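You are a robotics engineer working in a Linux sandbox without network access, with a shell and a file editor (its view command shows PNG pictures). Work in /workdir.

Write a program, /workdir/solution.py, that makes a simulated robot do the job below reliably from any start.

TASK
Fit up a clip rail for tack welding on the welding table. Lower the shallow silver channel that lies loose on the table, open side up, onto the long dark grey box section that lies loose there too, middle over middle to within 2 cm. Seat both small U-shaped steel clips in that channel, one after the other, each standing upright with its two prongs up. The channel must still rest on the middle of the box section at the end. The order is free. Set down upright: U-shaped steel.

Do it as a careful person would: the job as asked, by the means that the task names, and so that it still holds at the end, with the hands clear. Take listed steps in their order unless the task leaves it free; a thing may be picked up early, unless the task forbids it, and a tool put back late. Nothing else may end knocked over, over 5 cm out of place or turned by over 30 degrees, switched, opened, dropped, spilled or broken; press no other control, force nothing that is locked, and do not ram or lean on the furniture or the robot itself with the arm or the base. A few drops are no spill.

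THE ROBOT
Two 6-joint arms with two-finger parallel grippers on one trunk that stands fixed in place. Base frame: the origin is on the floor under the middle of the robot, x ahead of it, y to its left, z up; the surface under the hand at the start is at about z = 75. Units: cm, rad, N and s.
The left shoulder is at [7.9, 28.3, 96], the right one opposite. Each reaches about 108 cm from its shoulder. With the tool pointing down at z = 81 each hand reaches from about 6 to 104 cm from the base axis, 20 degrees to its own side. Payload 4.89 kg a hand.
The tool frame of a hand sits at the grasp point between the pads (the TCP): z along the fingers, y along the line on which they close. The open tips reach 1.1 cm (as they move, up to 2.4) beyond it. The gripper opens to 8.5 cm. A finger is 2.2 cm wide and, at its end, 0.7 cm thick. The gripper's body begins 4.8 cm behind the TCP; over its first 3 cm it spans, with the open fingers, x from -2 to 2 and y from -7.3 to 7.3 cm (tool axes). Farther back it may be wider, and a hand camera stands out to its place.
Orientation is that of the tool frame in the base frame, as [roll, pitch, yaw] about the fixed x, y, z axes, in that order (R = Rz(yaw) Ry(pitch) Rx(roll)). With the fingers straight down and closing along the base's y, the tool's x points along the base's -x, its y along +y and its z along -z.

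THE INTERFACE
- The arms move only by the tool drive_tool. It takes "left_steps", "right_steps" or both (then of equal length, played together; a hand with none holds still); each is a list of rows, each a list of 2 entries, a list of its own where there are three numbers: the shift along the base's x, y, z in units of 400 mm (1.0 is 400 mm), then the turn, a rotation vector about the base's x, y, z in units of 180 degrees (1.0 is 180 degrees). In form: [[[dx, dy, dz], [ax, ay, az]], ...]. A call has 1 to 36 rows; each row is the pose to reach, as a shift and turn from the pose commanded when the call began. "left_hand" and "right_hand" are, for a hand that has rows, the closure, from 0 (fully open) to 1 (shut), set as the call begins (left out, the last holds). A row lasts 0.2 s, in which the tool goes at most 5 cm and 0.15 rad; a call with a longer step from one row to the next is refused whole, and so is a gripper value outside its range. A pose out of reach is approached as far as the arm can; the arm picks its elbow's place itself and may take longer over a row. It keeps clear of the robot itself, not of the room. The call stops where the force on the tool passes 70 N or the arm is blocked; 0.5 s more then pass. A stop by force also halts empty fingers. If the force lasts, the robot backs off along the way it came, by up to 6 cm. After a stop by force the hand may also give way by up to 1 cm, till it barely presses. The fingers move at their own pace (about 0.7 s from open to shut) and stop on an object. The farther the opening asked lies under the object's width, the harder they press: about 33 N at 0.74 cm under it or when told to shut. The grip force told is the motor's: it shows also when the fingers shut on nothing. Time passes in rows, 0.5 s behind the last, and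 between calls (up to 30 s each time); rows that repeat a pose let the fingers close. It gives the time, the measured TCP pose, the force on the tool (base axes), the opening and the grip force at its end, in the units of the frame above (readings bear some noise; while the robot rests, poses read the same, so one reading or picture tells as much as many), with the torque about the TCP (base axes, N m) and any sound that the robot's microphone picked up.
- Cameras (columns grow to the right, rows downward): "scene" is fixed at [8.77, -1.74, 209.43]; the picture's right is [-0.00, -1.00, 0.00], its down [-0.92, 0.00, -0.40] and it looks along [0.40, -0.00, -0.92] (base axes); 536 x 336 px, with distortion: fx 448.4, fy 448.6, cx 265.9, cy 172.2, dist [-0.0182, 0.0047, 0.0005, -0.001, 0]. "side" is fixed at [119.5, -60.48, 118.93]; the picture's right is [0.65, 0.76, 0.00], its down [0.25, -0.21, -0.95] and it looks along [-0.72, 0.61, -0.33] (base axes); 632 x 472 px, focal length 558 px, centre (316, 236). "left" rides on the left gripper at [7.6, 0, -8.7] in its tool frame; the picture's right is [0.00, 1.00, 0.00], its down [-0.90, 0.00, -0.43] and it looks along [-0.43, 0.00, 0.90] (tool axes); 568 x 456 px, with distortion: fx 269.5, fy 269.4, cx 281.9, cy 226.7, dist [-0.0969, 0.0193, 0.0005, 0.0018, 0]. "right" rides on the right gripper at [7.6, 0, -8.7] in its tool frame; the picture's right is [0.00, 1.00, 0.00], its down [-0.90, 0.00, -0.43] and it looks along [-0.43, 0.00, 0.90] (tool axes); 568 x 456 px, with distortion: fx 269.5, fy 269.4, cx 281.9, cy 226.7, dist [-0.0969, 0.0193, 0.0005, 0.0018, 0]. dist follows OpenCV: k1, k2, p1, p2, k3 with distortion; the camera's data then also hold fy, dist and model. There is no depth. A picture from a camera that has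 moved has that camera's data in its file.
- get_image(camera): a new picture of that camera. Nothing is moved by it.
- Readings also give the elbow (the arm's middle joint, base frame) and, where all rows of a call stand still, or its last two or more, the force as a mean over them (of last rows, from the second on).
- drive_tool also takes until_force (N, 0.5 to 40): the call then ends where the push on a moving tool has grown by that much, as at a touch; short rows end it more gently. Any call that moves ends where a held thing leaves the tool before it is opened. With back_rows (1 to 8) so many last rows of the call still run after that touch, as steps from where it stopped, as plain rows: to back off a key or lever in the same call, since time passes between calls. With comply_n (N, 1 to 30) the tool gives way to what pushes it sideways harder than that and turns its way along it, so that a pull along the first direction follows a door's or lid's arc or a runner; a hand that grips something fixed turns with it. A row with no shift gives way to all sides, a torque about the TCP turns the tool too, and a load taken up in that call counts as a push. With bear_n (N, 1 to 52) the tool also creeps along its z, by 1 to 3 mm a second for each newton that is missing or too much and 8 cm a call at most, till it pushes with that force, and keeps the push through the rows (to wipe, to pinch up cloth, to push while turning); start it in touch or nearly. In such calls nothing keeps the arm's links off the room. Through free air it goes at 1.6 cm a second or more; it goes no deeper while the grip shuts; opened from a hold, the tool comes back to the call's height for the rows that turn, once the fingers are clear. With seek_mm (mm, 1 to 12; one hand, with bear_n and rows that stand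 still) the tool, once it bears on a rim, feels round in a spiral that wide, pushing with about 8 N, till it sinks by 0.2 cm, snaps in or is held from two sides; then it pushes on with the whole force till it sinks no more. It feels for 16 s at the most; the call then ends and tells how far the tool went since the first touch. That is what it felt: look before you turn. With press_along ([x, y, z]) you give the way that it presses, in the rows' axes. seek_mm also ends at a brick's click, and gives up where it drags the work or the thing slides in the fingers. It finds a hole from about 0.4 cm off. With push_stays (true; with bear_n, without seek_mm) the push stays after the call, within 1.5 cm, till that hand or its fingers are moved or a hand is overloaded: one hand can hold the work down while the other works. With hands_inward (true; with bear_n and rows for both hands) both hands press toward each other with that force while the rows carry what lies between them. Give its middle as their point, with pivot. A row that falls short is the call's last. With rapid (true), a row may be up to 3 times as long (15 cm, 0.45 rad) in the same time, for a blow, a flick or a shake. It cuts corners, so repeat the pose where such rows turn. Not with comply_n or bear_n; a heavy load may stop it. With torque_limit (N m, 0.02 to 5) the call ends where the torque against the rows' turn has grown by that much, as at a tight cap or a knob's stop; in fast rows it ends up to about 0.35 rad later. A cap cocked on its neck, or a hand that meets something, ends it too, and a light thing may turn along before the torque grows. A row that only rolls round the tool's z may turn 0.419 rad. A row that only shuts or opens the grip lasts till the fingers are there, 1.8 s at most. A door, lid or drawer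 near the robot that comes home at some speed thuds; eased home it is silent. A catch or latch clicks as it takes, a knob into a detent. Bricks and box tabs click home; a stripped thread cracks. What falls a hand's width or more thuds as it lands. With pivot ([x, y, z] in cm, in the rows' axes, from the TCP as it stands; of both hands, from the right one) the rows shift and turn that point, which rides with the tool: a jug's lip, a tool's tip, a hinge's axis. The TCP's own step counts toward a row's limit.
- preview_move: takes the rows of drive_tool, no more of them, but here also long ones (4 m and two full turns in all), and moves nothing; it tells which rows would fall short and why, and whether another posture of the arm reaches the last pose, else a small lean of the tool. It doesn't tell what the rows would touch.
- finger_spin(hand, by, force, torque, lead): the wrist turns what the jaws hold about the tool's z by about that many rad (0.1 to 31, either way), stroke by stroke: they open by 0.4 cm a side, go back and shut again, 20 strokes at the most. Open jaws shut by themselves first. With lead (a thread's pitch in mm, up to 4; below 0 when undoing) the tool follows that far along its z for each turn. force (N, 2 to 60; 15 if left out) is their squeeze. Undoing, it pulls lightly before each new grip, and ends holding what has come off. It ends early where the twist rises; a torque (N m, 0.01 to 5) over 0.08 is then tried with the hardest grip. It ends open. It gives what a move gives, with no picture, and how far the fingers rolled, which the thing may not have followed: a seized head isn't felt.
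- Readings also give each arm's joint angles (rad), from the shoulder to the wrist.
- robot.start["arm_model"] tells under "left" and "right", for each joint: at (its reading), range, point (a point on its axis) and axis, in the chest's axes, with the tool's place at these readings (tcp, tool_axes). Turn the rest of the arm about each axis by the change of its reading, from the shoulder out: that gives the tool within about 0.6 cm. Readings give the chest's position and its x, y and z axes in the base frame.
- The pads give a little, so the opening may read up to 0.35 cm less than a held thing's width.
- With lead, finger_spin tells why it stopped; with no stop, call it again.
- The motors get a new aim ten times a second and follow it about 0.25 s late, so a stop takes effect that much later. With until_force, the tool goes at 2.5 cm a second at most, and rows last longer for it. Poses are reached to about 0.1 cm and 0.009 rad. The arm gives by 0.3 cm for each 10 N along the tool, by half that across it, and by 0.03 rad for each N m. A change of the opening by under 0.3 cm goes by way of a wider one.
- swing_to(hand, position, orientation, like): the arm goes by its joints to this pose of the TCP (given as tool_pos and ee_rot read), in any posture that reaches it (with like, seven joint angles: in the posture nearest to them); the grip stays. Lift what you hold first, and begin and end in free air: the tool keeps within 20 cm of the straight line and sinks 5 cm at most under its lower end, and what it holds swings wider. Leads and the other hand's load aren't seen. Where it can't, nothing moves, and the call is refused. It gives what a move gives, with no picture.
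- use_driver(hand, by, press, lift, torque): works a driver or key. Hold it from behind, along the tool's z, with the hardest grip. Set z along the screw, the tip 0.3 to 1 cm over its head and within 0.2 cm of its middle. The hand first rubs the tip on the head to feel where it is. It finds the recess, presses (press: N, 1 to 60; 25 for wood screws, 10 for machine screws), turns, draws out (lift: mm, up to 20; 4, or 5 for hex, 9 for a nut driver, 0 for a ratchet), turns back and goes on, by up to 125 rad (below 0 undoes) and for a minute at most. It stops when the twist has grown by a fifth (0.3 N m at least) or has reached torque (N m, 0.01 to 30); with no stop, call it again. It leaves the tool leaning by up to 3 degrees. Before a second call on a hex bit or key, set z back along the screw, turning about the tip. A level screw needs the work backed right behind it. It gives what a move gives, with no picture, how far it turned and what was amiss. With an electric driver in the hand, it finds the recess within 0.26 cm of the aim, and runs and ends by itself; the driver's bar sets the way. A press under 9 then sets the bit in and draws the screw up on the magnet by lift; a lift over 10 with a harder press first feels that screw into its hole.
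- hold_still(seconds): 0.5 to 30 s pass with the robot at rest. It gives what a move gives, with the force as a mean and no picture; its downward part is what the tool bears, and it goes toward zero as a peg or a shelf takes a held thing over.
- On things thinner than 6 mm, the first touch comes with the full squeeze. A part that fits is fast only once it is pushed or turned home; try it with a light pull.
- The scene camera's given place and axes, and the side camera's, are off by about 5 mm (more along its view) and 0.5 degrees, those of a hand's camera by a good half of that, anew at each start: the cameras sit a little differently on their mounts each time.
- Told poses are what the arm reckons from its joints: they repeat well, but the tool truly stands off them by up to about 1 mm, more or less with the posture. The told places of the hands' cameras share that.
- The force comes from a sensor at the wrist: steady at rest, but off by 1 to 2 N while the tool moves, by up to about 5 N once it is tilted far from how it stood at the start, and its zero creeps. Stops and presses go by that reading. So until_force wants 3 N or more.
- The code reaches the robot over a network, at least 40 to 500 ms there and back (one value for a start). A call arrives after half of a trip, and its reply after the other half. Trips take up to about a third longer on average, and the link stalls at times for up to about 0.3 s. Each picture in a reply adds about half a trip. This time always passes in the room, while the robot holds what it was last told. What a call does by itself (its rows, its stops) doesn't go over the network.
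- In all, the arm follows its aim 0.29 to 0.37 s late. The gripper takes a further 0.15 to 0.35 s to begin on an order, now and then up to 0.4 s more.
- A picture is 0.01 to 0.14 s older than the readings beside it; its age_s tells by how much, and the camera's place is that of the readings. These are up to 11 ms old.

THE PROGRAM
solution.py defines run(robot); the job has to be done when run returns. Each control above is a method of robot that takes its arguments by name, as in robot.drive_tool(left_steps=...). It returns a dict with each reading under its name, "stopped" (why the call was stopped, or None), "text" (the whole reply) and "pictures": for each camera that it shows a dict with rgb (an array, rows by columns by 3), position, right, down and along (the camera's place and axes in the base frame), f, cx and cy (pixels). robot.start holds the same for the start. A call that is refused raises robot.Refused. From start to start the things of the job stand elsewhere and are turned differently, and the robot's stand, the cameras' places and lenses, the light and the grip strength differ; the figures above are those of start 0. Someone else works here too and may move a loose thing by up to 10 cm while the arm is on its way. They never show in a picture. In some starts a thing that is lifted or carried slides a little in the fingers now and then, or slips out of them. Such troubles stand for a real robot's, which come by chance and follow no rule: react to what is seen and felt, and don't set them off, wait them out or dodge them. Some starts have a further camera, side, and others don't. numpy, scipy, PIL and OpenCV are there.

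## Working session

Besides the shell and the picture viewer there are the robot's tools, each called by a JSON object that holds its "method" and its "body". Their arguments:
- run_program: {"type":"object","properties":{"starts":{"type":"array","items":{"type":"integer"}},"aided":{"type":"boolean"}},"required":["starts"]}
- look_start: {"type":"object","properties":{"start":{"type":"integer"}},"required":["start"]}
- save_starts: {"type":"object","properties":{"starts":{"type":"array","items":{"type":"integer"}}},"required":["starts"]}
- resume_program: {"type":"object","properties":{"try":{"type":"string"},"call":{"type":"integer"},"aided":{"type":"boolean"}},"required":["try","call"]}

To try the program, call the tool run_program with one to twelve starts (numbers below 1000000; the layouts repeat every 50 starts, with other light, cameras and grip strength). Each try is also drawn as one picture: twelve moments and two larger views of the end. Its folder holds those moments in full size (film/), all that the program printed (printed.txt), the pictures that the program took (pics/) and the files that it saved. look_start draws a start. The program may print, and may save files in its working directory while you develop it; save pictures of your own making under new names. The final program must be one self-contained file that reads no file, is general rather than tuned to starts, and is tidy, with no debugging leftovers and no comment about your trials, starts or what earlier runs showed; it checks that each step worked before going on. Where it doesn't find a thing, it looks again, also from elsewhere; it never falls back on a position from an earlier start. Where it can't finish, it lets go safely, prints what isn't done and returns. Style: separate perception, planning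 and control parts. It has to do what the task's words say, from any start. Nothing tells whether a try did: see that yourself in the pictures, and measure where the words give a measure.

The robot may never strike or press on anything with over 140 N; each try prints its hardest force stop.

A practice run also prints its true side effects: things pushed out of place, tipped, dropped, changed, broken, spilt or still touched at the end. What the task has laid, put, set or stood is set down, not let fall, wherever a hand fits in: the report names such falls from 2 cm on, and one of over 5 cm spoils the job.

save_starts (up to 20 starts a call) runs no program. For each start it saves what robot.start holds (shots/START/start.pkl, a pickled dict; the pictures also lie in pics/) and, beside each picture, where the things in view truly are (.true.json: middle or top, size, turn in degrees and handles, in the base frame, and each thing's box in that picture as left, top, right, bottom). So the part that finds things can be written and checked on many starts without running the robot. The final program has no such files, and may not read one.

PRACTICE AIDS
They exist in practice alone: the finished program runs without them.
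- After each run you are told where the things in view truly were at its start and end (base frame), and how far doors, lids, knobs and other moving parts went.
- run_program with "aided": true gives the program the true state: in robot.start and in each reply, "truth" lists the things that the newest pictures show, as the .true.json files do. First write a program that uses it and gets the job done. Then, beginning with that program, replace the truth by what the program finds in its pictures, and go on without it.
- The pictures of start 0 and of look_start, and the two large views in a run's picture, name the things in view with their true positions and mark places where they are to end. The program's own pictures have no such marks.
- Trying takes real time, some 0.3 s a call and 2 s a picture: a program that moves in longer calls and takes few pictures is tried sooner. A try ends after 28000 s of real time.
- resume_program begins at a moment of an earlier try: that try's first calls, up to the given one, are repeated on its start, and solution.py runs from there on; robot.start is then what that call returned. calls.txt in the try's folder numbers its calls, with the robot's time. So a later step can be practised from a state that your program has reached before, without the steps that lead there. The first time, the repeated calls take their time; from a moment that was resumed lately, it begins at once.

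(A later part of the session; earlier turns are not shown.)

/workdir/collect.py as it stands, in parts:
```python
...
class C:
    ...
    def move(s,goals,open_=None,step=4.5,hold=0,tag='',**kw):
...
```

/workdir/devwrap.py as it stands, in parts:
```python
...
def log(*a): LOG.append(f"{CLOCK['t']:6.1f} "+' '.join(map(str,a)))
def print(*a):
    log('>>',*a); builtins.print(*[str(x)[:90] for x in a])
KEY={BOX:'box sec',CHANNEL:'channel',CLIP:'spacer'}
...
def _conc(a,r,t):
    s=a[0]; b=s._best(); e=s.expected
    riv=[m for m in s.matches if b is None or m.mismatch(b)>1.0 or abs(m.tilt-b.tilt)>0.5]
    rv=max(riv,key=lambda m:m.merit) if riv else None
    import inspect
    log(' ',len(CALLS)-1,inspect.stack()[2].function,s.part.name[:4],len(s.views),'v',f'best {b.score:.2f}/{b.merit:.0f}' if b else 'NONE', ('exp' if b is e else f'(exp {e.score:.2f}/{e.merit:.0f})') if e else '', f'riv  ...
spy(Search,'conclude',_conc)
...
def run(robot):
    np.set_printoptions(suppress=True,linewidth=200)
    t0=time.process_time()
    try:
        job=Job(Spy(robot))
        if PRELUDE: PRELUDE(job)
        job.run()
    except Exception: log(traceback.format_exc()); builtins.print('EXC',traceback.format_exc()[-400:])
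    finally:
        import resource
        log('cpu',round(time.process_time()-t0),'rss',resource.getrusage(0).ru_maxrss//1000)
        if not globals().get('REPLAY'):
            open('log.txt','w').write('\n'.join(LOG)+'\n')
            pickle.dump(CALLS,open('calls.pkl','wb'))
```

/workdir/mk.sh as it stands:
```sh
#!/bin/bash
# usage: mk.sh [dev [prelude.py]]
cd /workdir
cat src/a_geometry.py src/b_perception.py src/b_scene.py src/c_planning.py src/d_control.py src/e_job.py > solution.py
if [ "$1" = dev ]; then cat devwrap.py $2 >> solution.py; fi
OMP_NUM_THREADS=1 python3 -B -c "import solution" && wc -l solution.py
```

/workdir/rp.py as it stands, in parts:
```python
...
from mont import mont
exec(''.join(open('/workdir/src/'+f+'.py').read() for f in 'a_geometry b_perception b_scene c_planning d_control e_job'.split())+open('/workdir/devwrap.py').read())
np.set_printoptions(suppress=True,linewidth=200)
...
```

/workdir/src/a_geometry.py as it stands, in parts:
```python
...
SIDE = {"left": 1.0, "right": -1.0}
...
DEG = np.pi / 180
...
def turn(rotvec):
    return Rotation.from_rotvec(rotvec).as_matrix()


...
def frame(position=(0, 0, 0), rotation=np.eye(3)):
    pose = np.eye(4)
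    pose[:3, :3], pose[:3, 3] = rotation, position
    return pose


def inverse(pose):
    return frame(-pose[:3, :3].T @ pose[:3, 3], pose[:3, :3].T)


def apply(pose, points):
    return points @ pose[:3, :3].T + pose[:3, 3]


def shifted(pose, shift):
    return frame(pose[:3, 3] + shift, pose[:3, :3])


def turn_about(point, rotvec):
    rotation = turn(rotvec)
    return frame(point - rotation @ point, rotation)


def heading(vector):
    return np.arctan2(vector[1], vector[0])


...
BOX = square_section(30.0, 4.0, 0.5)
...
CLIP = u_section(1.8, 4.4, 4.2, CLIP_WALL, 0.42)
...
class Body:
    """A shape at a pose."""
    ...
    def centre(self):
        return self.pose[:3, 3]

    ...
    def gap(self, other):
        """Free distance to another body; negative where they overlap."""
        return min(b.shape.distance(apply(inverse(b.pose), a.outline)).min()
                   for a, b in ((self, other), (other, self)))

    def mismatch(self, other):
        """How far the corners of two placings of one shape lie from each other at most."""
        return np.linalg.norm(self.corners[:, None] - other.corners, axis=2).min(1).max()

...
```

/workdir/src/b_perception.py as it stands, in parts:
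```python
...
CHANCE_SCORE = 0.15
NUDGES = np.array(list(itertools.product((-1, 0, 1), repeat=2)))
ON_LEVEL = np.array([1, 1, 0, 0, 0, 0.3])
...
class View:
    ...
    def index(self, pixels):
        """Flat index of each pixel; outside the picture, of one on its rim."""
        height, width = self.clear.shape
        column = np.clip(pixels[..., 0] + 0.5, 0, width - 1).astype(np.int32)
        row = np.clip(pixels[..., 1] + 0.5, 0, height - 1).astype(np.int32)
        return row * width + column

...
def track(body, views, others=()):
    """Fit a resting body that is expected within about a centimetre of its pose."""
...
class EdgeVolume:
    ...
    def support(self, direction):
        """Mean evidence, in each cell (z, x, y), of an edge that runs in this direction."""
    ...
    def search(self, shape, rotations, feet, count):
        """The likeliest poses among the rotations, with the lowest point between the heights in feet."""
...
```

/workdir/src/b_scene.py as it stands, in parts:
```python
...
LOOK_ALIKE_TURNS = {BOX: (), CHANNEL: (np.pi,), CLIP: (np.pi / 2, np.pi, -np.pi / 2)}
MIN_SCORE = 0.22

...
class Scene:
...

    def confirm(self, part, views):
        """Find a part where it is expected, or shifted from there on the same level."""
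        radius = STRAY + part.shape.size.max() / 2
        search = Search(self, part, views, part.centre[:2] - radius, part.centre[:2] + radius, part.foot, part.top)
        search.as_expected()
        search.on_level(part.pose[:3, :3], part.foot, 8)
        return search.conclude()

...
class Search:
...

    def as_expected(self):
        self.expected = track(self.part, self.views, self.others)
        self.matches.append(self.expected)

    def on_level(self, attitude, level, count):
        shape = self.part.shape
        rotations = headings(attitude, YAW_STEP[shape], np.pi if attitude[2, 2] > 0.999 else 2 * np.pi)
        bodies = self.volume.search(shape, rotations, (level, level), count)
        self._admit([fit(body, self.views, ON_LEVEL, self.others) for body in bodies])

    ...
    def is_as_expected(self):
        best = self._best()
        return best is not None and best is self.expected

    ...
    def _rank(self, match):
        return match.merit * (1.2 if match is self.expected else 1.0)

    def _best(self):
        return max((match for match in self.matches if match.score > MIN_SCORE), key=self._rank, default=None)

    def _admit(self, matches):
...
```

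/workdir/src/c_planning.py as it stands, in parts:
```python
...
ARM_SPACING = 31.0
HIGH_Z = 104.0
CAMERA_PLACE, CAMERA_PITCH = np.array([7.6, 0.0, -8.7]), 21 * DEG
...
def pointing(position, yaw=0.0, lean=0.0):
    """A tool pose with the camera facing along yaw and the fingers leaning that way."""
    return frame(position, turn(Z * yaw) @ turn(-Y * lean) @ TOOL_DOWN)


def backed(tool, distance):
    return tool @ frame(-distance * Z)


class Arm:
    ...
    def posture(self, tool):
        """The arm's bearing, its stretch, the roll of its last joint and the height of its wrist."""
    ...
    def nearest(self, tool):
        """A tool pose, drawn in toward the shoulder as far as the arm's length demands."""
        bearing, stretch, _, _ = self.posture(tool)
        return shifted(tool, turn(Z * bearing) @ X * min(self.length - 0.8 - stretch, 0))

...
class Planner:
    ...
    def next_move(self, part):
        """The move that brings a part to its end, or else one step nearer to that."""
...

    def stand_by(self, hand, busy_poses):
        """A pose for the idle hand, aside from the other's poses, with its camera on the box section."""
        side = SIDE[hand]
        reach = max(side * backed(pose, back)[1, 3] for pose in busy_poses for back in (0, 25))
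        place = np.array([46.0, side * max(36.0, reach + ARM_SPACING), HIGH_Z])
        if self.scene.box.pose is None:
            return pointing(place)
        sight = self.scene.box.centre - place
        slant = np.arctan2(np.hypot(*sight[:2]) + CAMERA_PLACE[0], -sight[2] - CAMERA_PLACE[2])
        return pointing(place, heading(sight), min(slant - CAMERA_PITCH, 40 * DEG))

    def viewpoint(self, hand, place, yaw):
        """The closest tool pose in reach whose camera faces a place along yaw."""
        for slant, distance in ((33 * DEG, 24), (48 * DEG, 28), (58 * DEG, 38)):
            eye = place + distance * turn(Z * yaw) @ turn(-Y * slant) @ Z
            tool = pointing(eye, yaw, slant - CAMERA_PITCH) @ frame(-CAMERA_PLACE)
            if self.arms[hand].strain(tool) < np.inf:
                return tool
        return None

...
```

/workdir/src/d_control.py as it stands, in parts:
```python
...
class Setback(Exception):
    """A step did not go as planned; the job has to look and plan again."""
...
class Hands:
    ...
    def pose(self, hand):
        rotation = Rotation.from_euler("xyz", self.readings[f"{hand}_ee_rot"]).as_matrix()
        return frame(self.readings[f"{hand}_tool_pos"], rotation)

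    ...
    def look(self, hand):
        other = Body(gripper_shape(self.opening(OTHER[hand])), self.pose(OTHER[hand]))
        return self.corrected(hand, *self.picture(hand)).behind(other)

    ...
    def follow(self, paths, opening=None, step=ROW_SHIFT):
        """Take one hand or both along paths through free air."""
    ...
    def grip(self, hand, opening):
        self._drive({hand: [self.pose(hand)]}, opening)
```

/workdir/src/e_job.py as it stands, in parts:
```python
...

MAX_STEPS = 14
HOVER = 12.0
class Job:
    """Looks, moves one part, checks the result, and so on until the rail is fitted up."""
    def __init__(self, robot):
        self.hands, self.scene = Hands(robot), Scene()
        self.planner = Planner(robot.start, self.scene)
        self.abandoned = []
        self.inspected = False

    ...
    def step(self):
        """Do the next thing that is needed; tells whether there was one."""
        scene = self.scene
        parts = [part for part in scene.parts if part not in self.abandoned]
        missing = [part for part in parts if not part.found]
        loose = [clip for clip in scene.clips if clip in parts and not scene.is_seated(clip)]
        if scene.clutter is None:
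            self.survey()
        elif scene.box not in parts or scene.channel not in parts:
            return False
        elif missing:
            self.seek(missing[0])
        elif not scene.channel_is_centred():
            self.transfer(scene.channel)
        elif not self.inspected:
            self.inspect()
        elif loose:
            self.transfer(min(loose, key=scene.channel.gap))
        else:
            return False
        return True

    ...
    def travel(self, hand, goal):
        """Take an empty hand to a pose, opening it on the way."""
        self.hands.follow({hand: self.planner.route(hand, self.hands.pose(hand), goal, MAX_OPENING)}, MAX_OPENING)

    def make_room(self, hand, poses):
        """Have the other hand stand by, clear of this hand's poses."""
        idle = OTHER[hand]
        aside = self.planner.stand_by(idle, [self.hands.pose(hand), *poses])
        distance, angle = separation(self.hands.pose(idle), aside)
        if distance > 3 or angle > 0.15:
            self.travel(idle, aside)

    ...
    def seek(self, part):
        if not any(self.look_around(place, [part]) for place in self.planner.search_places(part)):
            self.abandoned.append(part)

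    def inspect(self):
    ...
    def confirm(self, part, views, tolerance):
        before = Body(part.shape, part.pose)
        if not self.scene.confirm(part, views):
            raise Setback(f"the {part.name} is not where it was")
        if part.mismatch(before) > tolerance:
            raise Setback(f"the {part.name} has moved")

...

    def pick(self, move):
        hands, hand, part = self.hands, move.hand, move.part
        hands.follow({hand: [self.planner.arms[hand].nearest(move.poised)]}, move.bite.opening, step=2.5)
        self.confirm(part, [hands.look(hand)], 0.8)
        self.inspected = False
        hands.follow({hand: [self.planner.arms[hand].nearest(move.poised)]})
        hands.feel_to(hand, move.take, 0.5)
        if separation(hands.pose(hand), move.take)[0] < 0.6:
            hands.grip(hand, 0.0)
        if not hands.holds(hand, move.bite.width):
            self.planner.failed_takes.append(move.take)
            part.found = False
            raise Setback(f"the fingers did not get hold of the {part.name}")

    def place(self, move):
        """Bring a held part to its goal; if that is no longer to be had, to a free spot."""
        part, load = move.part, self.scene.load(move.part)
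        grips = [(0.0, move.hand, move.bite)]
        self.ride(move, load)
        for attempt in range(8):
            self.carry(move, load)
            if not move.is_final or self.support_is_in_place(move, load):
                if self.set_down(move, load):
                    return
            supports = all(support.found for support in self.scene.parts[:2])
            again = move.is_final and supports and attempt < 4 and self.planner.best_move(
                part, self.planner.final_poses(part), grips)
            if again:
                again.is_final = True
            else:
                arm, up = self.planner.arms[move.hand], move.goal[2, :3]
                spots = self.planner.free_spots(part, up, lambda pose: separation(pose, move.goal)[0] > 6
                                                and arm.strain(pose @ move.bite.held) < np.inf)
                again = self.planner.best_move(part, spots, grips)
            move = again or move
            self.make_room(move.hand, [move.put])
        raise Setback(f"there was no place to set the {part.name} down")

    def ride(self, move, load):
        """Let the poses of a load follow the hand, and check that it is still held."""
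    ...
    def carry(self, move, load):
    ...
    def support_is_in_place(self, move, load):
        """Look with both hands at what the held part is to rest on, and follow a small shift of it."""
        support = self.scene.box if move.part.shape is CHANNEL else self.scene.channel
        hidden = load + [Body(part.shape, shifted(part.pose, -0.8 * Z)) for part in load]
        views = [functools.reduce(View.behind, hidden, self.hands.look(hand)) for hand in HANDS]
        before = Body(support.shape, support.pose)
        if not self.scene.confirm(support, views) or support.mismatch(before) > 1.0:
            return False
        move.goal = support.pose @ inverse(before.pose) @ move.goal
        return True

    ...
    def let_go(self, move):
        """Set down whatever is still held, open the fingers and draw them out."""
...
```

View /workdir/v/rp.png

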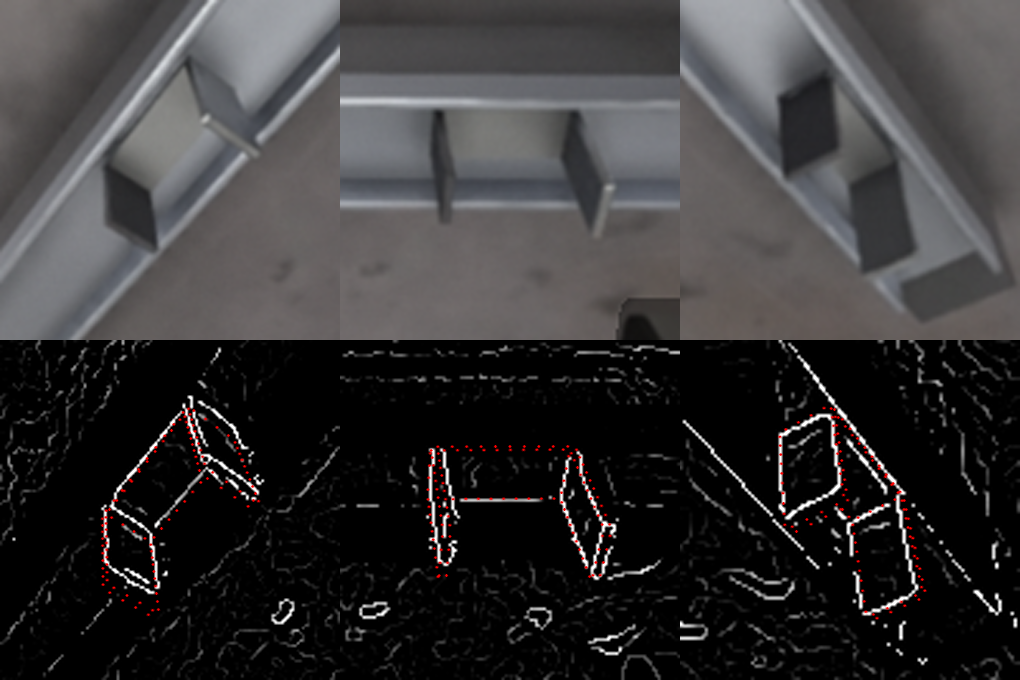

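```bash
cd /workdir && export OMP_NUM_THREADS=1 && python3 - <<'EOF'
def sub(p,a,b):
    s=open(p).read(); assert s.count(a)==1,(p,a,s.count(a)); open(p,'w').write(s.replace(a,b))
sub('src/b_perception.py',"NUDGES = np.array(list(itertools.product((-1, 0, 1), repeat=2)))","NUDGES = np.array([step for step in itertools.product(range(-3, 4), repeat=2) if np.hypot(*step) < 3.3])")
s=open('src/c_planning.py').read()
a=s.index("    def stand_by("); b=s.index("    def viewpoint(")
s=s[:a]+'''    def stand_by(self, hand, busy_poses):
        """A pose for the idle hand, aside from the other's poses, with its camera on the box section's flank."""
        side, box = SIDE[hand], self.scene.box
        reach = max(side * backed(pose, back)[1, 3] for pose in busy_poses for back in (0, 25))
        if box.pose is None:
            return pointing((45, side * max(reach + ARM_SPACING, 10), HIGH_Z))
        y = side * max(reach + ARM_SPACING, side * box.centre[1] + ARM_SPACING, 10)
        places = [np.array([x, y, HIGH_Z]) for x in ((45, 60, 75) if abs(y) < 50 else (45,))]
        place = max(places, key=lambda p: abs((box.centre - p) @ box.pose[:3, 1]) / np.linalg.norm(box.centre - p) ** 3)
        sight = box.centre - place
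        slant = np.arctan2(np.hypot(*sight[:2]) + CAMERA_PLACE[0], -sight[2] - CAMERA_PLACE[2])
        return pointing(place, heading(sight), min(slant - CAMERA_PITCH, 35 * DEG))

'''+s[b:]
open('src/c_planning.py','w').write(s)
sub('src/b_scene.py','''    def confirm(self, part, views):
        """Find a part where it is expected, or shifted from there on the same level."""''','''    def confirm(self, part, views, min_score=MIN_SCORE):
        """Find a part where it is expected (with at least that score), or shifted on the same level."""''')
sub('src/b_scene.py','''        search.as_expected()
        search.on_level(part.pose''','''        search.as_expected(min_score)
        search.on_level(part.pose''')
sub('src/b_scene.py','''    def as_expected(self):
        self.expected = track(self.part, self.views, self.others)
        self.matches.append(self.expected)
''','''    def as_expected(self, min_score=MIN_SCORE):
        self.expected = track(self.part, self.views, self.others)
        if self.expected.score > min_score:
            self.matches.append(self.expected)
''')
sub('src/b_scene.py','''        return match.merit * (1.2 if match is self.expected else 1.0)
''','''        return 1.2 * match.merit + 10 if match is self.expected else match.merit
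''')
sub('src/b_scene.py','''        return max((match for match in self.matches if match.score > MIN_SCORE), key=self._rank, default=None)
''','''        good = [match for match in self.matches if match.score > MIN_SCORE or match is self.expected]
        return max(good, key=self._rank, default=None)
''')
sub('src/b_scene.py',"MIN_SCORE = 0.22","MIN_SCORE = 0.25")
sub('src/e_job.py','''        if not self.scene.confirm(support, views) or support.mismatch(before) > 1.0:
            return False
''','''        if not self.scene.confirm(support, views, CHANCE_SCORE) or support.mismatch(before) > 1.2:
            return False
        if support.shape is BOX:
            support.pose = before.pose  # under the channel it shows only from afar
''')
sub('src/e_job.py','''        hidden = load + [''','''        self.make_room(move.hand, [move.put])
        hidden = load + [''')
sub('devwrap.py',"inspect.stack()[2].function","CALLS[-1]['name']")
EOF
cat > sub.py <<'EOF'
def sub(p,a,b):
    p=p if '.' in p else {'a':'src/a_geometry.py','p':'src/b_perception.py','s':'src/b_scene.py','c':'src/c_planning.py','d':'src/d_control.py','e':'src/e_job.py'}[p]
    s=open(p).read(); assert s.count(a)==1,(p,a,s.count(a)); open(p,'w').write(s.replace(a,b))
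def cut(p,a,b,new):
    p={'a':'src/a_geometry.py','p':'src/b_perception.py','s':'src/b_scene.py','c':'src/c_planning.py','d':'src/d_control.py','e':'src/e_job.py'}.get(p,p)
    s=open(p).read(); assert s.count(a)==1,(a,s.count(a)); i=s.index(a); j=s.index(b,i+1) if b else len(s); open(p,'w').write(s[:i]+new+s[j:])
EOF
python3 - <<'EOF'
from sub import *
sub('devwrap.py',"        import resource\n","""        import resource
        T=TRUTH['now']
        if T:
            g=lambda k:[t for t in T if k in t['name']]; F=lambda t:frame(t['centre'],turn(Z*t['yaw']*DEG))
            try:
                bx,ch=g('box sec')[0],g('channel')[0]; o=apply(inverse(F(bx)),np.array(ch['centre'])); cl=[(apply(inverse(F(ch)),np.array(t['centre'])).round(1),t['tilt']) for t in g('spacer')]
                ok=np.hypot(*o[:2])<1.6 and abs(o[2]-2.8)<0.2 and len(cl)==2 and all(abs(p[2]-1.6)<0.15 and t<3 for p,t in cl)
                log('RESULT','OK' if ok else 'FAIL',o.round(1),*[f'{p} {t}' for p,t in cl])
            except Exception: log('RESULT FAIL ?')
""")
EOF
python3 rp.py 008_start1:11 008_start1:17 008_start1:15 008_start1:16; ./mk.sh dev
```

```text
  90.9   0 examine clip 3 v best 0.29/180 exp riv 0.20/53 err [-0.01 -0.22 -0.  ] yaw 1 tilt 0/0
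 136.7   0 examine clip 3 v best 0.30/197 exp riv 0.23/65 err [-0.01 -0.21 -0.  ] yaw 0 tilt 0/0
 136.7   0 examine box  3 v best 0.44/505 (exp 0.34/330) riv 0.28/207 err [-0.16 -0.05  0.  ] yaw 0 tilt 0/0
 136.7   0 examine chan 3 v best 0.38/1152 exp riv 0.31/810 err [-0.17  0.21 -0.  ] yaw -0 tilt 0/0
1492 solution.py
```

{"method": "run_program", "body": {"starts": [0,3,4,9,11,15,20,33], "aided": true}}

```text
start 0: the program ran to its end; ended at 171 s after 81 calls; force stops 0; side effects: none; picture: runs/009_start0/film.png
truly, at the start (base frame, cm): 240 mm steel channel middle [84.3, 14.7, 75.8], turned -90.0 degrees; 300 mm box section offcut middle [69.9, 22.9, 77.0], turned -109.0 degrees; u-shaped spacer middle [53.1, 23.9, 77.1], turned 0.0 degrees; u-shaped spacer middle [54.1, -31.6, 77.1], turned 143.0 degrees; locking pliers middle [92.0, 35.7, 75.8], turned 167.0 degrees; locking pliers lever middle [94.0, 35.9, 75.8], turned to 0.0 degrees (shut 0.0, open 30.0); tube tote handle middle [82.6, 73.1, 80.9], turned to 0.0 degrees (shut 0.0, open 95.0)
truly, at the end (base frame, cm): 240 mm steel channel middle [69.7, 22.8, 79.8], turned -109.0 degrees; 300 mm box section offcut middle [69.9, 22.9, 77.0], turned -109.0 degrees; u-shaped spacer middle [71.0, 27.1, 81.4], turned -19.0 degrees; u-shaped spacer middle [68.2, 18.7, 81.4], turned 161.0 degrees; locking pliers middle [92.0, 35.7, 75.8], turned 167.0 degrees; locking pliers lever middle [94.0, 35.9, 75.8], turned to 0.0 degrees (shut 0.0, open 30.0); tube handle middle [78.3, -38.6, 76.4], turned -148.0 degrees
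truly, parts that move: locking pliers lever turns from 0 (shut) to 30 (open) degrees: 0 at the start, 0 to 0 on the way, 0 at the end; tube tote handle turns from 0 (shut) to 95 (open) degrees: 0 at the start, 0 to 0 on the way, 0 at the end; locking pliers lever turns from 0 (shut) to 30 (open) degrees: 0 at the start, 0 to 0 on the way, 0 at the end; locking pliers lever turns from 0 (shut) to 30 (open) degrees: 0 at the start, 0 to 0 on the way, 0 at the end; locking pliers lever turns from 0 (shut) to 30 (open) degrees: 0 at the start, 0 to 0 on the way, 0 at the end
The clip rail is fitted up.

start 3: the program ran to its end; ended at 279 s after 139 calls; force stops 0; side effects: none; picture: runs/009_start3/film.png
truly, at the start (base frame, cm): 240 mm steel channel middle [99.5, -26.3, 75.8], turned -90.0 degrees; 300 mm box section offcut middle [72.3, -19.4, 77.0], turned 142.0 degrees; u-shaped spacer middle [49.4, 4.7, 77.1], turned -123.0 degrees; u-shaped spacer middle [50.8, -16.9, 77.1], turned 157.0 degrees; tube handle middle [78.3, -48.6, 76.4], turned -148.0 degrees
truly, at the end (base frame, cm): 240 mm steel channel middle [72.1, -19.5, 79.8], turned -38.0 degrees; 300 mm box section offcut middle [72.3, -19.4, 77.0], turned 142.0 degrees; u-shaped spacer middle [68.8, -16.8, 81.4], turned -128.0 degrees; u-shaped spacer middle [75.6, -22.4, 81.4], turned -127.0 degrees; tube handle middle [78.3, -48.6, 76.4], turned -148.0 degrees; locking pliers middle [92.0, 25.7, 75.8], turned 167.0 degrees; locking pliers lever middle [94.0, 25.9, 75.8], turned to 0.0 degrees (shut 0.0, open 30.0); tube tote handle middle [82.6, 63.1, 80.9], turned to 0.0 degrees (shut 0.0, open 95.0); locking pliers middle [99.5, 51.8, 75.8], turned 180.0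 degrees; locking pliers lever middle [101.4, 52.5, 75.8], turned to 0.0 degrees (shut 0.0, open 30.0)
truly, parts that move: locking pliers lever turns from 0 (shut) to 30 (open) degrees: 0 at the start, 0 to 0 on the way, 0 at the end; locking pliers lever turns from 0 (shut) to 30 (open) degrees: 0 at the start, 0 to 0 on the way, 0 at the end; locking pliers lever turns from 0 (shut) to 30 (open) degrees: 0 at the start, 0 to 0 on the way, 0 at the end; locking pliers lever turns from 0 (shut) to 30 (open) degrees: 0 at the start, 0 to 0 on the way, 0 at the end; tube tote handle turns from 0 (shut) to 95 (open) degrees: 0 at the start, 0 to 0 on the way, 0 at the end; locking pliers lever turns from 0 (shut) to 30 (open) degrees: 0 at the start, 0 to 0 on the way, 0 at the end
Looking again: the clip slipped out of the fingers.
Looking again: the clip slipped out of the fingers.
The clip rail is fitted up.

start 4: the program ran to its end; ended at 302 s after 135 calls; force stops 0; side effects: none; picture: runs/009_start4/film.png
truly, at the start (base frame, cm): 240 mm steel channel middle [96.7, 9.4, 75.8], turned -90.0 degrees; 300 mm box section offcut middle [74.9, 0.1, 77.0], turned -90.0 degrees; u-shaped spacer middle [61.5, 4.5, 77.1], turned -24.0 degrees; u-shaped spacer middle [57.4, 6.0, 77.1], turned 3.0 degrees
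truly, at the end (base frame, cm): 240 mm steel channel middle [74.9, -0.3, 79.8], turned -90.0 degrees; 300 mm box section offcut middle [74.9, 0.1, 77.0], turned -90.0 degrees; u-shaped spacer middle [74.7, -4.9, 81.4], turned -1.0 degrees; u-shaped spacer middle [70.1, 5.7, 77.1], turned -3.0 degrees; locking pliers middle [91.9, 30.7, 75.8], turned 167.0 degrees; locking pliers lever middle [94.0, 31.0, 75.8], turned to 0.0 degrees (shut 0.0, open 30.0); tube handle middle [78.4, -43.5, 76.4], turned -148.0 degrees
truly, parts that move: locking pliers lever turns from 0 (shut) to 30 (open) degrees: 0 at the start, 0 to 0 on the way, 0 at the end; locking pliers lever turns from 0 (shut) to 30 (open) degrees: 0 at the start, 0 to 0 on the way, 0 at the end; locking pliers lever turns from 0 (shut) to 30 (open) degrees: 0 at the start, 0 to 0 on the way, 0 at the end; locking pliers lever turns from 0 (shut) to 30 (open) degrees: 0 at the start, 0 to 0 on the way, 0 at the end
Looking again: the channel has moved.
Looking again: the clip slipped out of the fingers.
Looking again: the clip slipped out of the fingers.
Not done: a clip is not seated in the channel.

start 9: the program ran to its end; ended at 291 s after 143 calls; force stops 0; side effects: none; picture: runs/009_start9/film.png
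truly, at the start (base frame, cm): 240 mm steel channel middle [96.1, -4.6, 75.8], turned -90.0 degrees; 300 mm box section offcut middle [48.2, -8.8, 77.0], turned 105.0 degrees; u-shaped spacer middle [59.1, 7.3, 77.1], turned 174.0 degrees; u-shaped spacer middle [72.3, -23.3, 77.1], turned 70.0 degrees; tube handle middle [78.3, -43.6, 76.4], turned -148.0 degrees
truly, at the end (base frame, cm): 240 mm steel channel middle [48.2, -8.7, 79.8], turned -75.0 degrees; 300 mm box section offcut middle [48.2, -8.8, 77.0], turned 105.0 degrees; u-shaped spacer middle [46.9, -4.5, 81.4], turned -165.0 degrees; u-shaped spacer middle [49.2, -13.1, 81.4], turned 16.0 degrees; locking pliers middle [92.0, 30.7, 75.8], turned 167.0 degrees; locking pliers lever middle [94.0, 30.9, 75.8], turned to 0.0 degrees (shut 0.0, open 30.0)
truly, parts that move: locking pliers lever turns from 0 (shut) to 30 (open) degrees: 0 at the start, 0 to 0 on the way, 0 at the end; locking pliers lever turns from 0 (shut) to 30 (open) degrees: 0 at the start, 0 to 0 on the way, 0 at the end; locking pliers lever turns from 0 (shut) to 30 (open) degrees: 0 at the start, 0 to 0 on the way, 0 at the end; locking pliers lever turns from 0 (shut) to 30 (open) degrees: 0 at the start, 0 to 0 on the way, 0 at the end; tube tote handle turns from 0 (shut) to 95 (open) degrees: 0 at the start, 0 to 0 on the way, 0 at the end; locking pliers lever turns from 0 (shut) to 30 (open) degrees: 0 at the start, 0 to 0 on the way, 0 at the end
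Looking again: the clip slipped out of the fingers.
Looking again: the clip slipped out of the fingers.
The clip rail is fitted up.

start 11: the program ran to its end; ended at 147 s after 76 calls; force stops 0; side effects: none; picture: runs/009_start11/film.png
truly, at the start (base frame, cm): 240 mm steel channel middle [91.3, -2.8, 75.8], turned -90.0 degrees; 300 mm box section offcut middle [55.1, -3.4, 77.0], turned 3.0 degrees; u-shaped spacer middle [61.7, 14.8, 77.1], turned -3.0 degrees; u-shaped spacer middle [58.9, -21.1, 77.1], turned 158.0 degrees; tube handle middle [78.3, -48.6, 76.4], turned -148.0 degrees; locking pliers middle [92.0, 25.7, 75.8], turned 167.0 degrees; locking pliers lever middle [94.0, 25.9, 75.8], turned to 0.0 degrees (shut 0.0, open 30.0)
truly, at the end (base frame, cm): 240 mm steel channel middle [55.0, -3.5, 79.8], turned -177.0 degrees; 300 mm box section offcut middle [55.1, -3.4, 77.0], turned 3.0 degrees; u-shaped spacer middle [59.3, -3.2, 81.4], turned -87.0 degrees; u-shaped spacer middle [50.4, -3.8, 81.4], turned -87.0 degrees; locking pliers middle [92.0, 25.7, 75.8], turned 167.0 degrees; locking pliers lever middle [94.0, 25.9, 75.8], turned to 0.0 degrees (shut 0.0, open 30.0)
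truly, parts that move: locking pliers lever turns from 0 (shut) to 30 (open) degrees: 0 at the start, 0 to 0 on the way, 0 at the end; locking pliers lever turns from 0 (shut) to 30 (open) degrees: 0 at the start, 0 to 0 on the way, 0 at the end; locking pliers lever turns from 0 (shut) to 30 (open) degrees: 0 at the start, 0 to 0 on the way, 0 at the end; locking pliers lever turns from 0 (shut) to 30 (open) degrees: 0 at the start, 0 to 0 on the way, 0 at the end
The clip rail is fitted up.

start 15: the program ran to its end; ended at 198 s after 106 calls; force stops 0; side effects: none; picture: runs/009_start15/film.png
truly, at the start (base frame, cm): 240 mm steel channel middle [94.7, -2.0, 75.8], turned -90.0 degrees; 300 mm box section offcut middle [65.5, -0.2, 77.0], turned -163.0 degrees; u-shaped spacer middle [64.3, 12.0, 77.1], turned 25.0 degrees; u-shaped spacer middle [51.0, -15.7, 77.1], turned -22.0 degrees; tube handle middle [83.3, -48.6, 76.4], turned -148.0 degrees
truly, at the end (base frame, cm): 240 mm steel channel middle [65.5, -0.2, 79.8], turned -163.0 degrees; 300 mm box section offcut middle [65.5, -0.2, 77.0], turned -163.0 degrees; u-shaped spacer middle [69.7, 1.0, 81.4], turned -72.0 degrees; u-shaped spacer middle [61.2, -1.5, 81.4], turned -73.0 degrees; locking pliers middle [97.0, 25.7, 75.8], turned 167.0 degrees
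truly, parts that move: locking pliers lever turns from 0 (shut) to 30 (open) degrees: 0 at the start, 0 to 0 on the way, 0 at the end; locking pliers lever turns from 0 (shut) to 30 (open) degrees: 0 at the start, 0 to 0 on the way, 0 at the end; locking pliers lever turns from 0 (shut) to 30 (open) degrees: 0 at the start, 0 to 0 on the way, 0 at the end; locking pliers lever turns from 0 (shut) to 30 (open) degrees: 0 at the start, 0 to 0 on the way, 0 at the end
Looking again: the channel slipped out of the fingers.
Looking again: the channel slipped out of the fingers.
The clip rail is fitted up.

start 20: the program ran to its end; ended at 163 s after 87 calls; force stops 0; side effects: none; picture: runs/009_start20/film.png
truly, at the start (base frame, cm): 240 mm steel channel middle [97.7, 3.7, 75.8], turned -90.0 degrees; 300 mm box section offcut middle [58.3, -17.0, 77.0], turned -179.0 degrees; u-shaped spacer middle [53.6, 40.9, 77.1], turned 83.0 degrees; u-shaped spacer middle [75.5, -7.6, 77.1], turned -109.0 degrees; locking pliers middle [92.0, 35.7, 75.8], turned 167.0 degrees; locking pliers lever middle [94.0, 35.9, 75.8], turned to 0.0 degrees (shut 0.0, open 30.0); tube handle middle [78.3, -38.6, 76.4], turned -148.0 degrees
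truly, at the end (base frame, cm): 240 mm steel channel middle [58.4, -16.9, 79.8], turned -179.0 degrees; 300 mm box section offcut middle [58.3, -17.0, 77.0], turned -179.0 degrees; u-shaped spacer middle [54.0, -16.9, 81.4], turned 91.0 degrees; u-shaped spacer middle [62.8, -17.0, 81.4], turned -89.0 degrees; tube handle middle [78.3, -38.6, 76.4], turned -148.0 degrees
truly, parts that move: locking pliers lever turns from 0 (shut) to 30 (open) degrees: 0 at the start, 0 to 0 on the way, 0 at the end; locking pliers lever turns from 0 (shut) to 30 (open) degrees: 0 at the start, 0 to 0 on the way, 0 at the end; locking pliers lever turns from 0 (shut) to 30 (open) degrees: 0 at the start, 0 to 0 on the way, 0 at the end; locking pliers lever turns from 0 (shut) to 30 (open) degrees: 0 at the start, 0 to 0 on the way, 0 at the end; tube tote handle turns from 0 (shut) to 95 (open) degrees: 0 at the start, 0 to 0 on the way, 0 at the end
Looking again: the channel has moved.
Looking again: the channel has moved.
The clip rail is fitted up.

start 33: the program ran to its end; ended at 175 s after 94 calls; force stops 0; side effects: none; picture: runs/009_start33/film.png
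truly, at the start (base frame, cm): 240 mm steel channel middle [74.2, 12.6, 75.8], turned -90.0 degrees; 300 mm box section offcut middle [81.0, -9.5, 77.0], turned -22.0 degrees; u-shaped spacer middle [56.6, -0.1, 77.1], turned 70.0 degrees; u-shaped spacer middle [53.5, -24.6, 77.1], turned -179.0 degrees; tube handle middle [78.3, -38.6, 76.4], turned -148.0 degrees
truly, at the end (base frame, cm): 240 mm steel channel middle [80.5, -9.5, 79.8], turned 158.0 degrees; 300 mm box section offcut middle [81.0, -9.5, 77.0], turned -22.0 degrees; u-shaped spacer middle [84.3, -11.2, 81.4], turned 68.0 degrees; u-shaped spacer middle [76.1, -7.8, 81.4], turned -111.0 degrees; tube handle middle [78.3, -38.6, 76.4], turned -148.0 degrees; locking pliers middle [92.0, 35.7, 75.8], turned 167.0 degrees; locking pliers lever middle [94.0, 35.9, 75.8], turned to 0.0 degrees (shut 0.0, open 30.0)
truly, parts that move: locking pliers lever turns from 0 (shut) to 30 (open) degrees: 0 at the start, 0 to 0 on the way, 0 at the end; locking pliers lever turns from 0 (shut) to 30 (open) degrees: 0 at the start, 0 to 0 on the way, 0 at the end; locking pliers lever turns from 0 (shut) to 30 (open) degrees: 0 at the start, 0 to 0 on the way, 0 at the end; locking pliers lever turns from 0 (shut) to 30 (open) degrees: 0 at the start, 0 to 0 on the way, 0 at the end
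Looking again: the channel slipped out of the fingers.
The clip rail is fitted up.
```

```bash
cd /workdir && cat > lg.py <<'EOF'
import sys,glob,re,collections,numpy as np
S=collections.defaultdict(list)
for pat in sys.argv[1:]:
  for d in sorted(glob.glob(f'/workdir/runs/{pat}*')):
    L=open(d+'/log.txt').read().splitlines()
    print('==',d[14:],' '.join(l[7:] for l in L if 'RESULT' in l or ' cpu ' in l))
    for l in L:
        if re.search('BAD|NONE|Traceback|Error|False|STOP (?!.*left the tool)|>> (?!.*(fitted|slipped|has moved))',l): print(l[:170])
        m=re.search(r'(survey|confirm|examine) (\w+) +(\d) v best ([\d.]+)/(-?\d+).*?(?:riv ([\d.]+)/(-?\d+)|$)',l)
        if m: S[m[1],m[2],m[3]].append([float(m[4]),float(m[5]),float(m[6] or 0),float(m[7] or 0)])
for k,v in sorted(S.items()):
    v=np.array(v); print(*k,len(v),'score',np.percentile(v[:,0],[0,10,50]).round(2),'merit',v[:,1].min(),'riv',np.percentile(v[:,2],[50,100]).round(2),'ratio',(v[:,3]/np.maximum(v[:,1],1)).max().round(2))
EOF
python3 lg.py 009; grep -v -e confirm -e picked runs/009_start4/log.txt | cut -c1-170
```

```text
== 009_start0 RESULT OK [ 0.2 -0.2  2.8] [-4.5 -0.2  1.6] 0 [ 4.4 -0.1  1.6] 0 cpu 23 rss 482
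== 009_start11 RESULT OK [-0.1 -0.1  2.8] [-4.3 -0.1  1.6] 0 [4.6 0.1 1.6] 0 cpu 24 rss 484
== 009_start15 RESULT OK [0.  0.  2.8] [-4.4  0.1  1.6] 0 [ 4.5 -0.   1.6] 0 cpu 40 rss 482
  99.0   9 confirm box  2 v best 0.42/116 exp riv 0.08/-45 err [-0.54 -0.47  0.  ] yaw -0 tilt 0/0 BAD
== 009_start20 RESULT OK [-0.1 -0.1  2.8] [ 4.4 -0.1  1.6] 0 [-4.4  0.2  1.6] 0 cpu 25 rss 482
  26.0   2 confirm chan 1 v best 0.36/407 (exp 0.01/-317) riv 0.35/390 err [ 1.63 -0.08  0.  ] yaw 0 tilt 0/0 BAD
== 009_start3 RESULT OK [0.1 0.2 2.8] [-4.3  0.1  1.6] 0 [ 4.5 -0.1  1.6] 0 cpu 51 rss 483
== 009_start33 RESULT OK [-0.5 -0.2  2.8] [-4.2  0.2  1.6] 0 [4.7 0.1 1.6] 0 cpu 32 rss 483
== 009_start4 RESULT FAIL [0.4 0.  2.8] [ 4.6 -0.2  1.6] 0 [-6.  -4.8 -2.7] 0 cpu 53 rss 483
  27.4   2 confirm chan 1 v best 0.39/441 (exp 0.00/-310) riv 0.38/433 err [-3.76  0.01  0.  ] yaw 0 tilt 0/0 BAD
  32.8   3 confirm chan 1 v best 0.42/522 exp riv 0.49/627 err [-3.1   0.06  0.  ] yaw 0 tilt 0/0 BAD
  35.4   4 confirm chan 1 v best 0.35/521 exp riv 0.38/574 err [-3.29  0.    0.  ] yaw 0 tilt 0/0 BAD
  56.2   set_down True dz -0.09 err [-3.34  0.02  0.  ] yaw 1 tilt 0/0 BAD
 301.3 >> Not done: a clip is not seated in the channel.
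== 009_start9 RESULT OK [ 0.1 -0.   2.8] [-4.4 -0.2  1.6] 0 [ 4.5 -0.2  1.6] 0 cpu 50 rss 482
confirm box 2 9 score [0.39 0.4  0.47] merit 84.0 riv [0.24 0.4 ] ratio 1.23
confirm chan 1 33 score [0.34 0.35 0.43] merit 340.0 riv [0.35 0.49] ratio 1.2
confirm chan 2 15 score [0.33 0.36 0.4 ] merit 483.0 riv [0.35 0.44] ratio 0.87
confirm clip 1 42 score [0.28 0.32 0.39] merit 78.0 riv [0.13 0.37] ratio 0.71
examine box 3 30 score [0.3  0.33 0.45] merit 291.0 riv [0.26 0.47] ratio 0.77
examine chan 2 1 score [0.42 0.42 0.42] merit 793.0 riv [0.46 0.46] ratio 0.64
examine chan 3 32 score [0.4  0.43 0.46] merit 1255.0 riv [0.39 0.41] ratio 0.83
examine clip 3 35 score [0.3  0.32 0.34] merit 141.0 riv [0.24 0.33] ratio 0.85
survey box 6 8 score [0.42 0.44 0.54] merit 730.0 riv [0.42 0.49] ratio 0.73
survey chan 6 8 score [0.36 0.37 0.42] merit 622.0 riv [0.31 0.34] ratio 0.67
survey clip 6 16 score [0.31 0.34 0.4 ] merit 116.0 riv [0.3 0.4] ratio 0.94
   8.1   0 survey box  6 v best 0.48/1476  riv 0.36/895 err [-0.04  0.03  0.  ] yaw -0 tilt 0/0
   8.1   0 survey chan 6 v best 0.41/773  riv 0.30/464 err [-0.01  0.16  0.  ] yaw -1 tilt 0/0
   8.1   0 survey clip 6 v best 0.40/279  riv 0.35/218 err [-0.04  0.11  0.  ] yaw -1 tilt 0/0
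   8.1   0 survey clip 6 v best 0.36/220  riv 0.22/44 err [-0.   -0.13  0.  ] yaw -0 tilt 0/0
   8.1 MOVE channel left spot w 0.3 cost 5.6 from [96.5  9.4 75.8] to [88.  10.  75.8] up [0. 0. 1.] ang [ -0. -16. -91.] [ -0.  -0. -91.] 0.6s
  29.8 >> Looking again: the channel has moved.
  29.8 MOVE channel left final w 4.0 cost 0.0 from [90.3 10.4 75.8] to [74.9  0.1 79.8] up [0. 0. 1.] ang [  0.  -0. -92.] [  0.  -0. -90.] 0.0s
  56.2   set_down True dz -0.09 err [-3.34  0.02  0.  ] yaw 1 tilt 0/0 BAD
  70.0   6 examine box  3 v best 0.30/291 exp riv 0.16/16 err [-0.11 -0.02  0.  ] yaw -0 tilt 0/0
  70.0   7 examine chan 3 v best 0.46/1703 (exp 0.37/1202) riv 0.37/1202 err [-0.11  0.03  0.  ] yaw 1 tilt 0/0
  70.0 MOVE channel left final w 4.0 cost 0.0 from [74.9  3.3 79.8] to [74.9 -0.  79.8] up [0. 0. 1.] ang [  0.  -0. -90.] [  0.  -0. -90.] 0.1s
 106.8   set_down True dz 0.10 err [ 0.29 -0.02  0.  ] yaw -0 tilt 0/0
 123.8   11 examine box  3 v best 0.45/790 exp riv 0.30/352 err [0.04 0.02 0.  ] yaw -0 tilt 0/0
 123.8   12 examine chan 3 v best 0.47/1708 exp riv 0.39/1293 err [ 0.01  0.08 -0.  ] yaw -0 tilt 0/0
 123.8 MOVE clip left final w 4.4 cost 0.0 from [61.5  4.4 77.1] to [74.8 -4.8 81.4] up [-0.  0.  1.] ang [  0.  -0. -25.] [ 0.  0. -0.] 0.8s
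 150.2 STOP stopped in row 9 (left hand): the held thing left the tool; the commanded pose is now the measured one
 153.6 >> Looking again: the clip slipped out of the fingers.
 169.0   15 examine clip 3 v best 0.46/376 (exp 0.02/-212) riv 0.25/129 err [-0.03 -0.03 -0.  ] yaw -1 tilt 0/0
 192.5   16 examine box  3 v best 0.33/358 exp riv 0.17/36 err [-0.13  0.    0.  ] yaw 0 tilt 0/0
 192.5   17 examine chan 3 v best 0.43/1497 exp riv 0.38/1237 err [-0.13  0.09 -0.  ] yaw 0 tilt 0/0
 192.5 MOVE clip left final w 4.4 cost 0.0 from [64.9  1.7 77.1] to [74.8 -4.9 81.4] up [-0.  0.  1.] ang [  0.   0. -18.] [0. 0. 0.] 0.8s
 222.0   set_down True dz 0.04 err [-0.08 -0.02 -0.  ] yaw 1 tilt 0/0
 239.3   21 examine box  3 v best 0.41/477 exp riv 0.20/84 err [ 0.04 -0.    0.  ] yaw -0 tilt 0/0
 239.3   22 examine chan 3 v best 0.46/1620 exp riv 0.39/1233 err [ 0.01  0.07 -0.  ] yaw -0 tilt 0/0
 239.3   23 examine clip 3 v best 0.32/214 exp riv 0.20/60 err [-0.02  0.   -0.  ] yaw -0 tilt 0/0
 239.3 MOVE clip left final w 4.4 cost 0.0 from [57.4  5.9 77.1] to [74.9  4.2 81.4] up [ 0. -0.  1.] ang [ 0. -0.  3.] [ 0.  0. -0.] 0.5s
 266.7 STOP stopped in row 10 (left hand): the held thing left the tool; the commanded pose is now the measured one
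 270.5 >> Looking again: the clip slipped out of the fingers.
 282.9   26 examine clip 3 v best 0.40/301 (exp 0.04/-188) riv 0.27/123 err [ 0.01 -0.04 -0.  ] yaw 0 tilt 0/0
 301.3   27 examine box  3 v best 0.39/494 exp riv 0.26/213 err [-0.15  0.01  0.  ] yaw 0 tilt 0/0
 301.3   28 examine chan 3 v best 0.43/1478 exp riv 0.37/1172 err [-0.16  0.1  -0.  ] yaw 0 tilt 0/0
 301.3   29 examine clip 3 v best 0.33/241 exp riv 0.22/51 err [-0.1   0.11 -0.  ] yaw -1 tilt 0/0
 301.3   30 examine clip 3 v best 0.43/320 exp riv 0.20/63 err [-0.04 -0.03  0.  ] yaw 0 tilt 0/0
 301.3 >> Not done: a clip is not seated in the channel.
 301.3 RESULT FAIL [0.4 0.  2.8] [ 4.6 -0.2  1.6] 0 [-6.  -4.8 -2.7] 0
 301.3 cpu 53 rss 483
```

```bash
cd /workdir && export OMP_NUM_THREADS=1 && python3 - <<'EOF'
from sub import *
sub('e',"MAX_STEPS = 14","MAX_STEPS = 60")
sub('s',"MIN_SCORE = 0.25","FAIR_SCORE, GOOD_SCORE, SURE_SCORE = 0.2, 0.25, 0.31")
sub('s',"def confirm(self, part, views, min_score=MIN_SCORE)","def confirm(self, part, views, min_score=FAIR_SCORE)")
sub('s',"def as_expected(self, min_score=MIN_SCORE)","def as_expected(self, min_score=FAIR_SCORE)")
sub('s',"match.score > MIN_SCORE or","match.score > GOOD_SCORE or")
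sub('s',"return best is not None and best is self.expected","return best is not None and best is self.expected and best.score > SURE_SCORE and best.tilt < DEG")
cut('e',"    def confirm(self","    def pick(",'''    def confirm(self, part, hand, tolerance):
        """Refine a part's pose in a close view; if it is not in its place, it has to be sought."""
        before = Body(part.shape, part.pose)
        if not self.scene.confirm(part, [self.hands.look(hand)]) or part.mismatch(before) > tolerance:
            part.found = False
            raise Setback(f"the {part.name} is not where it was")

    def transfer(self, part):
        move = self.planner.next_move(part)
        if move is None:
            self.strikes[part] += 1
            part.found = self.strikes[part] >= MAX_STRIKES
            raise Setback(f"there is no safe way to move the {part.name} as it seems to lie")
        hover = backed(move.take, HOVER)
        self.make_room(move.hand, [hover, move.take, move.put])
        self.travel(move.hand, hover)
        self.confirm(move.part, move.hand, 1.2)
        try:
            self.pick(move)
            self.place(move)
        finally:
            self.inspected &= self.scene.box.gap(move.part) > 6
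            self.let_go(move)

''')
sub('e',"        self.confirm(part, [hands.look(hand)], 0.8)\n        self.inspected = False\n","        self.confirm(part, hand, 0.9)\n")
sub('e',"        self.abandoned = []\n","        self.strikes = dict.fromkeys(self.scene.parts, 0)\n")
sub('e',"if part not in self.abandoned]","if self.strikes[part] < MAX_STRIKES]")
sub('e',"            self.abandoned.append(part)\n","            self.strikes[part] += 1\n")
sub('e',"MAX_STEPS = 60","MAX_STEPS, MAX_STRIKES = 60, 2")
EOF
cat > drops.py <<'EOF'

# practice only: let parts fall in awkward places
def PRELUDE(job):
    rng=np.random.default_rng(int(abs(job.hands.readings['left_tool_pos'][0]*1000+job.hands.robot.start['pictures']['left']['f']*77)))
    left=dict(DROPS); carry=Job.carry
    def dropping(self,move,load):
        carry(self,move,load); sh=move.part.shape; h=move.hand
        if move.is_final and left.get(sh,0)>0 and rng.random()<0.8:
            left[sh]-=1; T=self.hands.pose(h); ac=self.scene.box.pose[:3,1]
            d=rng.choice([-1,1])*(rng.uniform(0.8,3.2) if sh is CLIP else rng.uniform(2,5)); yw=rng.uniform(-1,1)*rng.choice([0.15,0.8])
            if abs(self.planner.arms[h].posture(T)[2]+yw)>2.8: yw=-yw
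            self.hands.follow({h:[self.planner.arms[h].nearest(shifted(turn_about(T[:3,3],Z*yw)@T,ac*d-0.8*Z))]})
            self.ride(move,load)
            self.hands.grip(h,move.bite.width+0.8)
            self.hands.follow({h:[self.planner.arms[h].nearest(shifted(self.hands.pose(h),3*Z))]}); self.hands.grip(h,0)
            log(f'DROP d {d:.1f} yaw {yw:.2f}',[(t['centre'],t['yaw'],t['tilt']) for t in TRUTH['now'] if KEY[sh] in t['name']])
            self.ride(move,load)
    Job.carry=dropping
def print(*a): log('>>',*a)
EOF
(cat drops.py; echo "DROPS={CLIP:3}") > /tmp/p.py; ./mk.sh dev /tmp/p.py
```

```text
1512 solution.py
```

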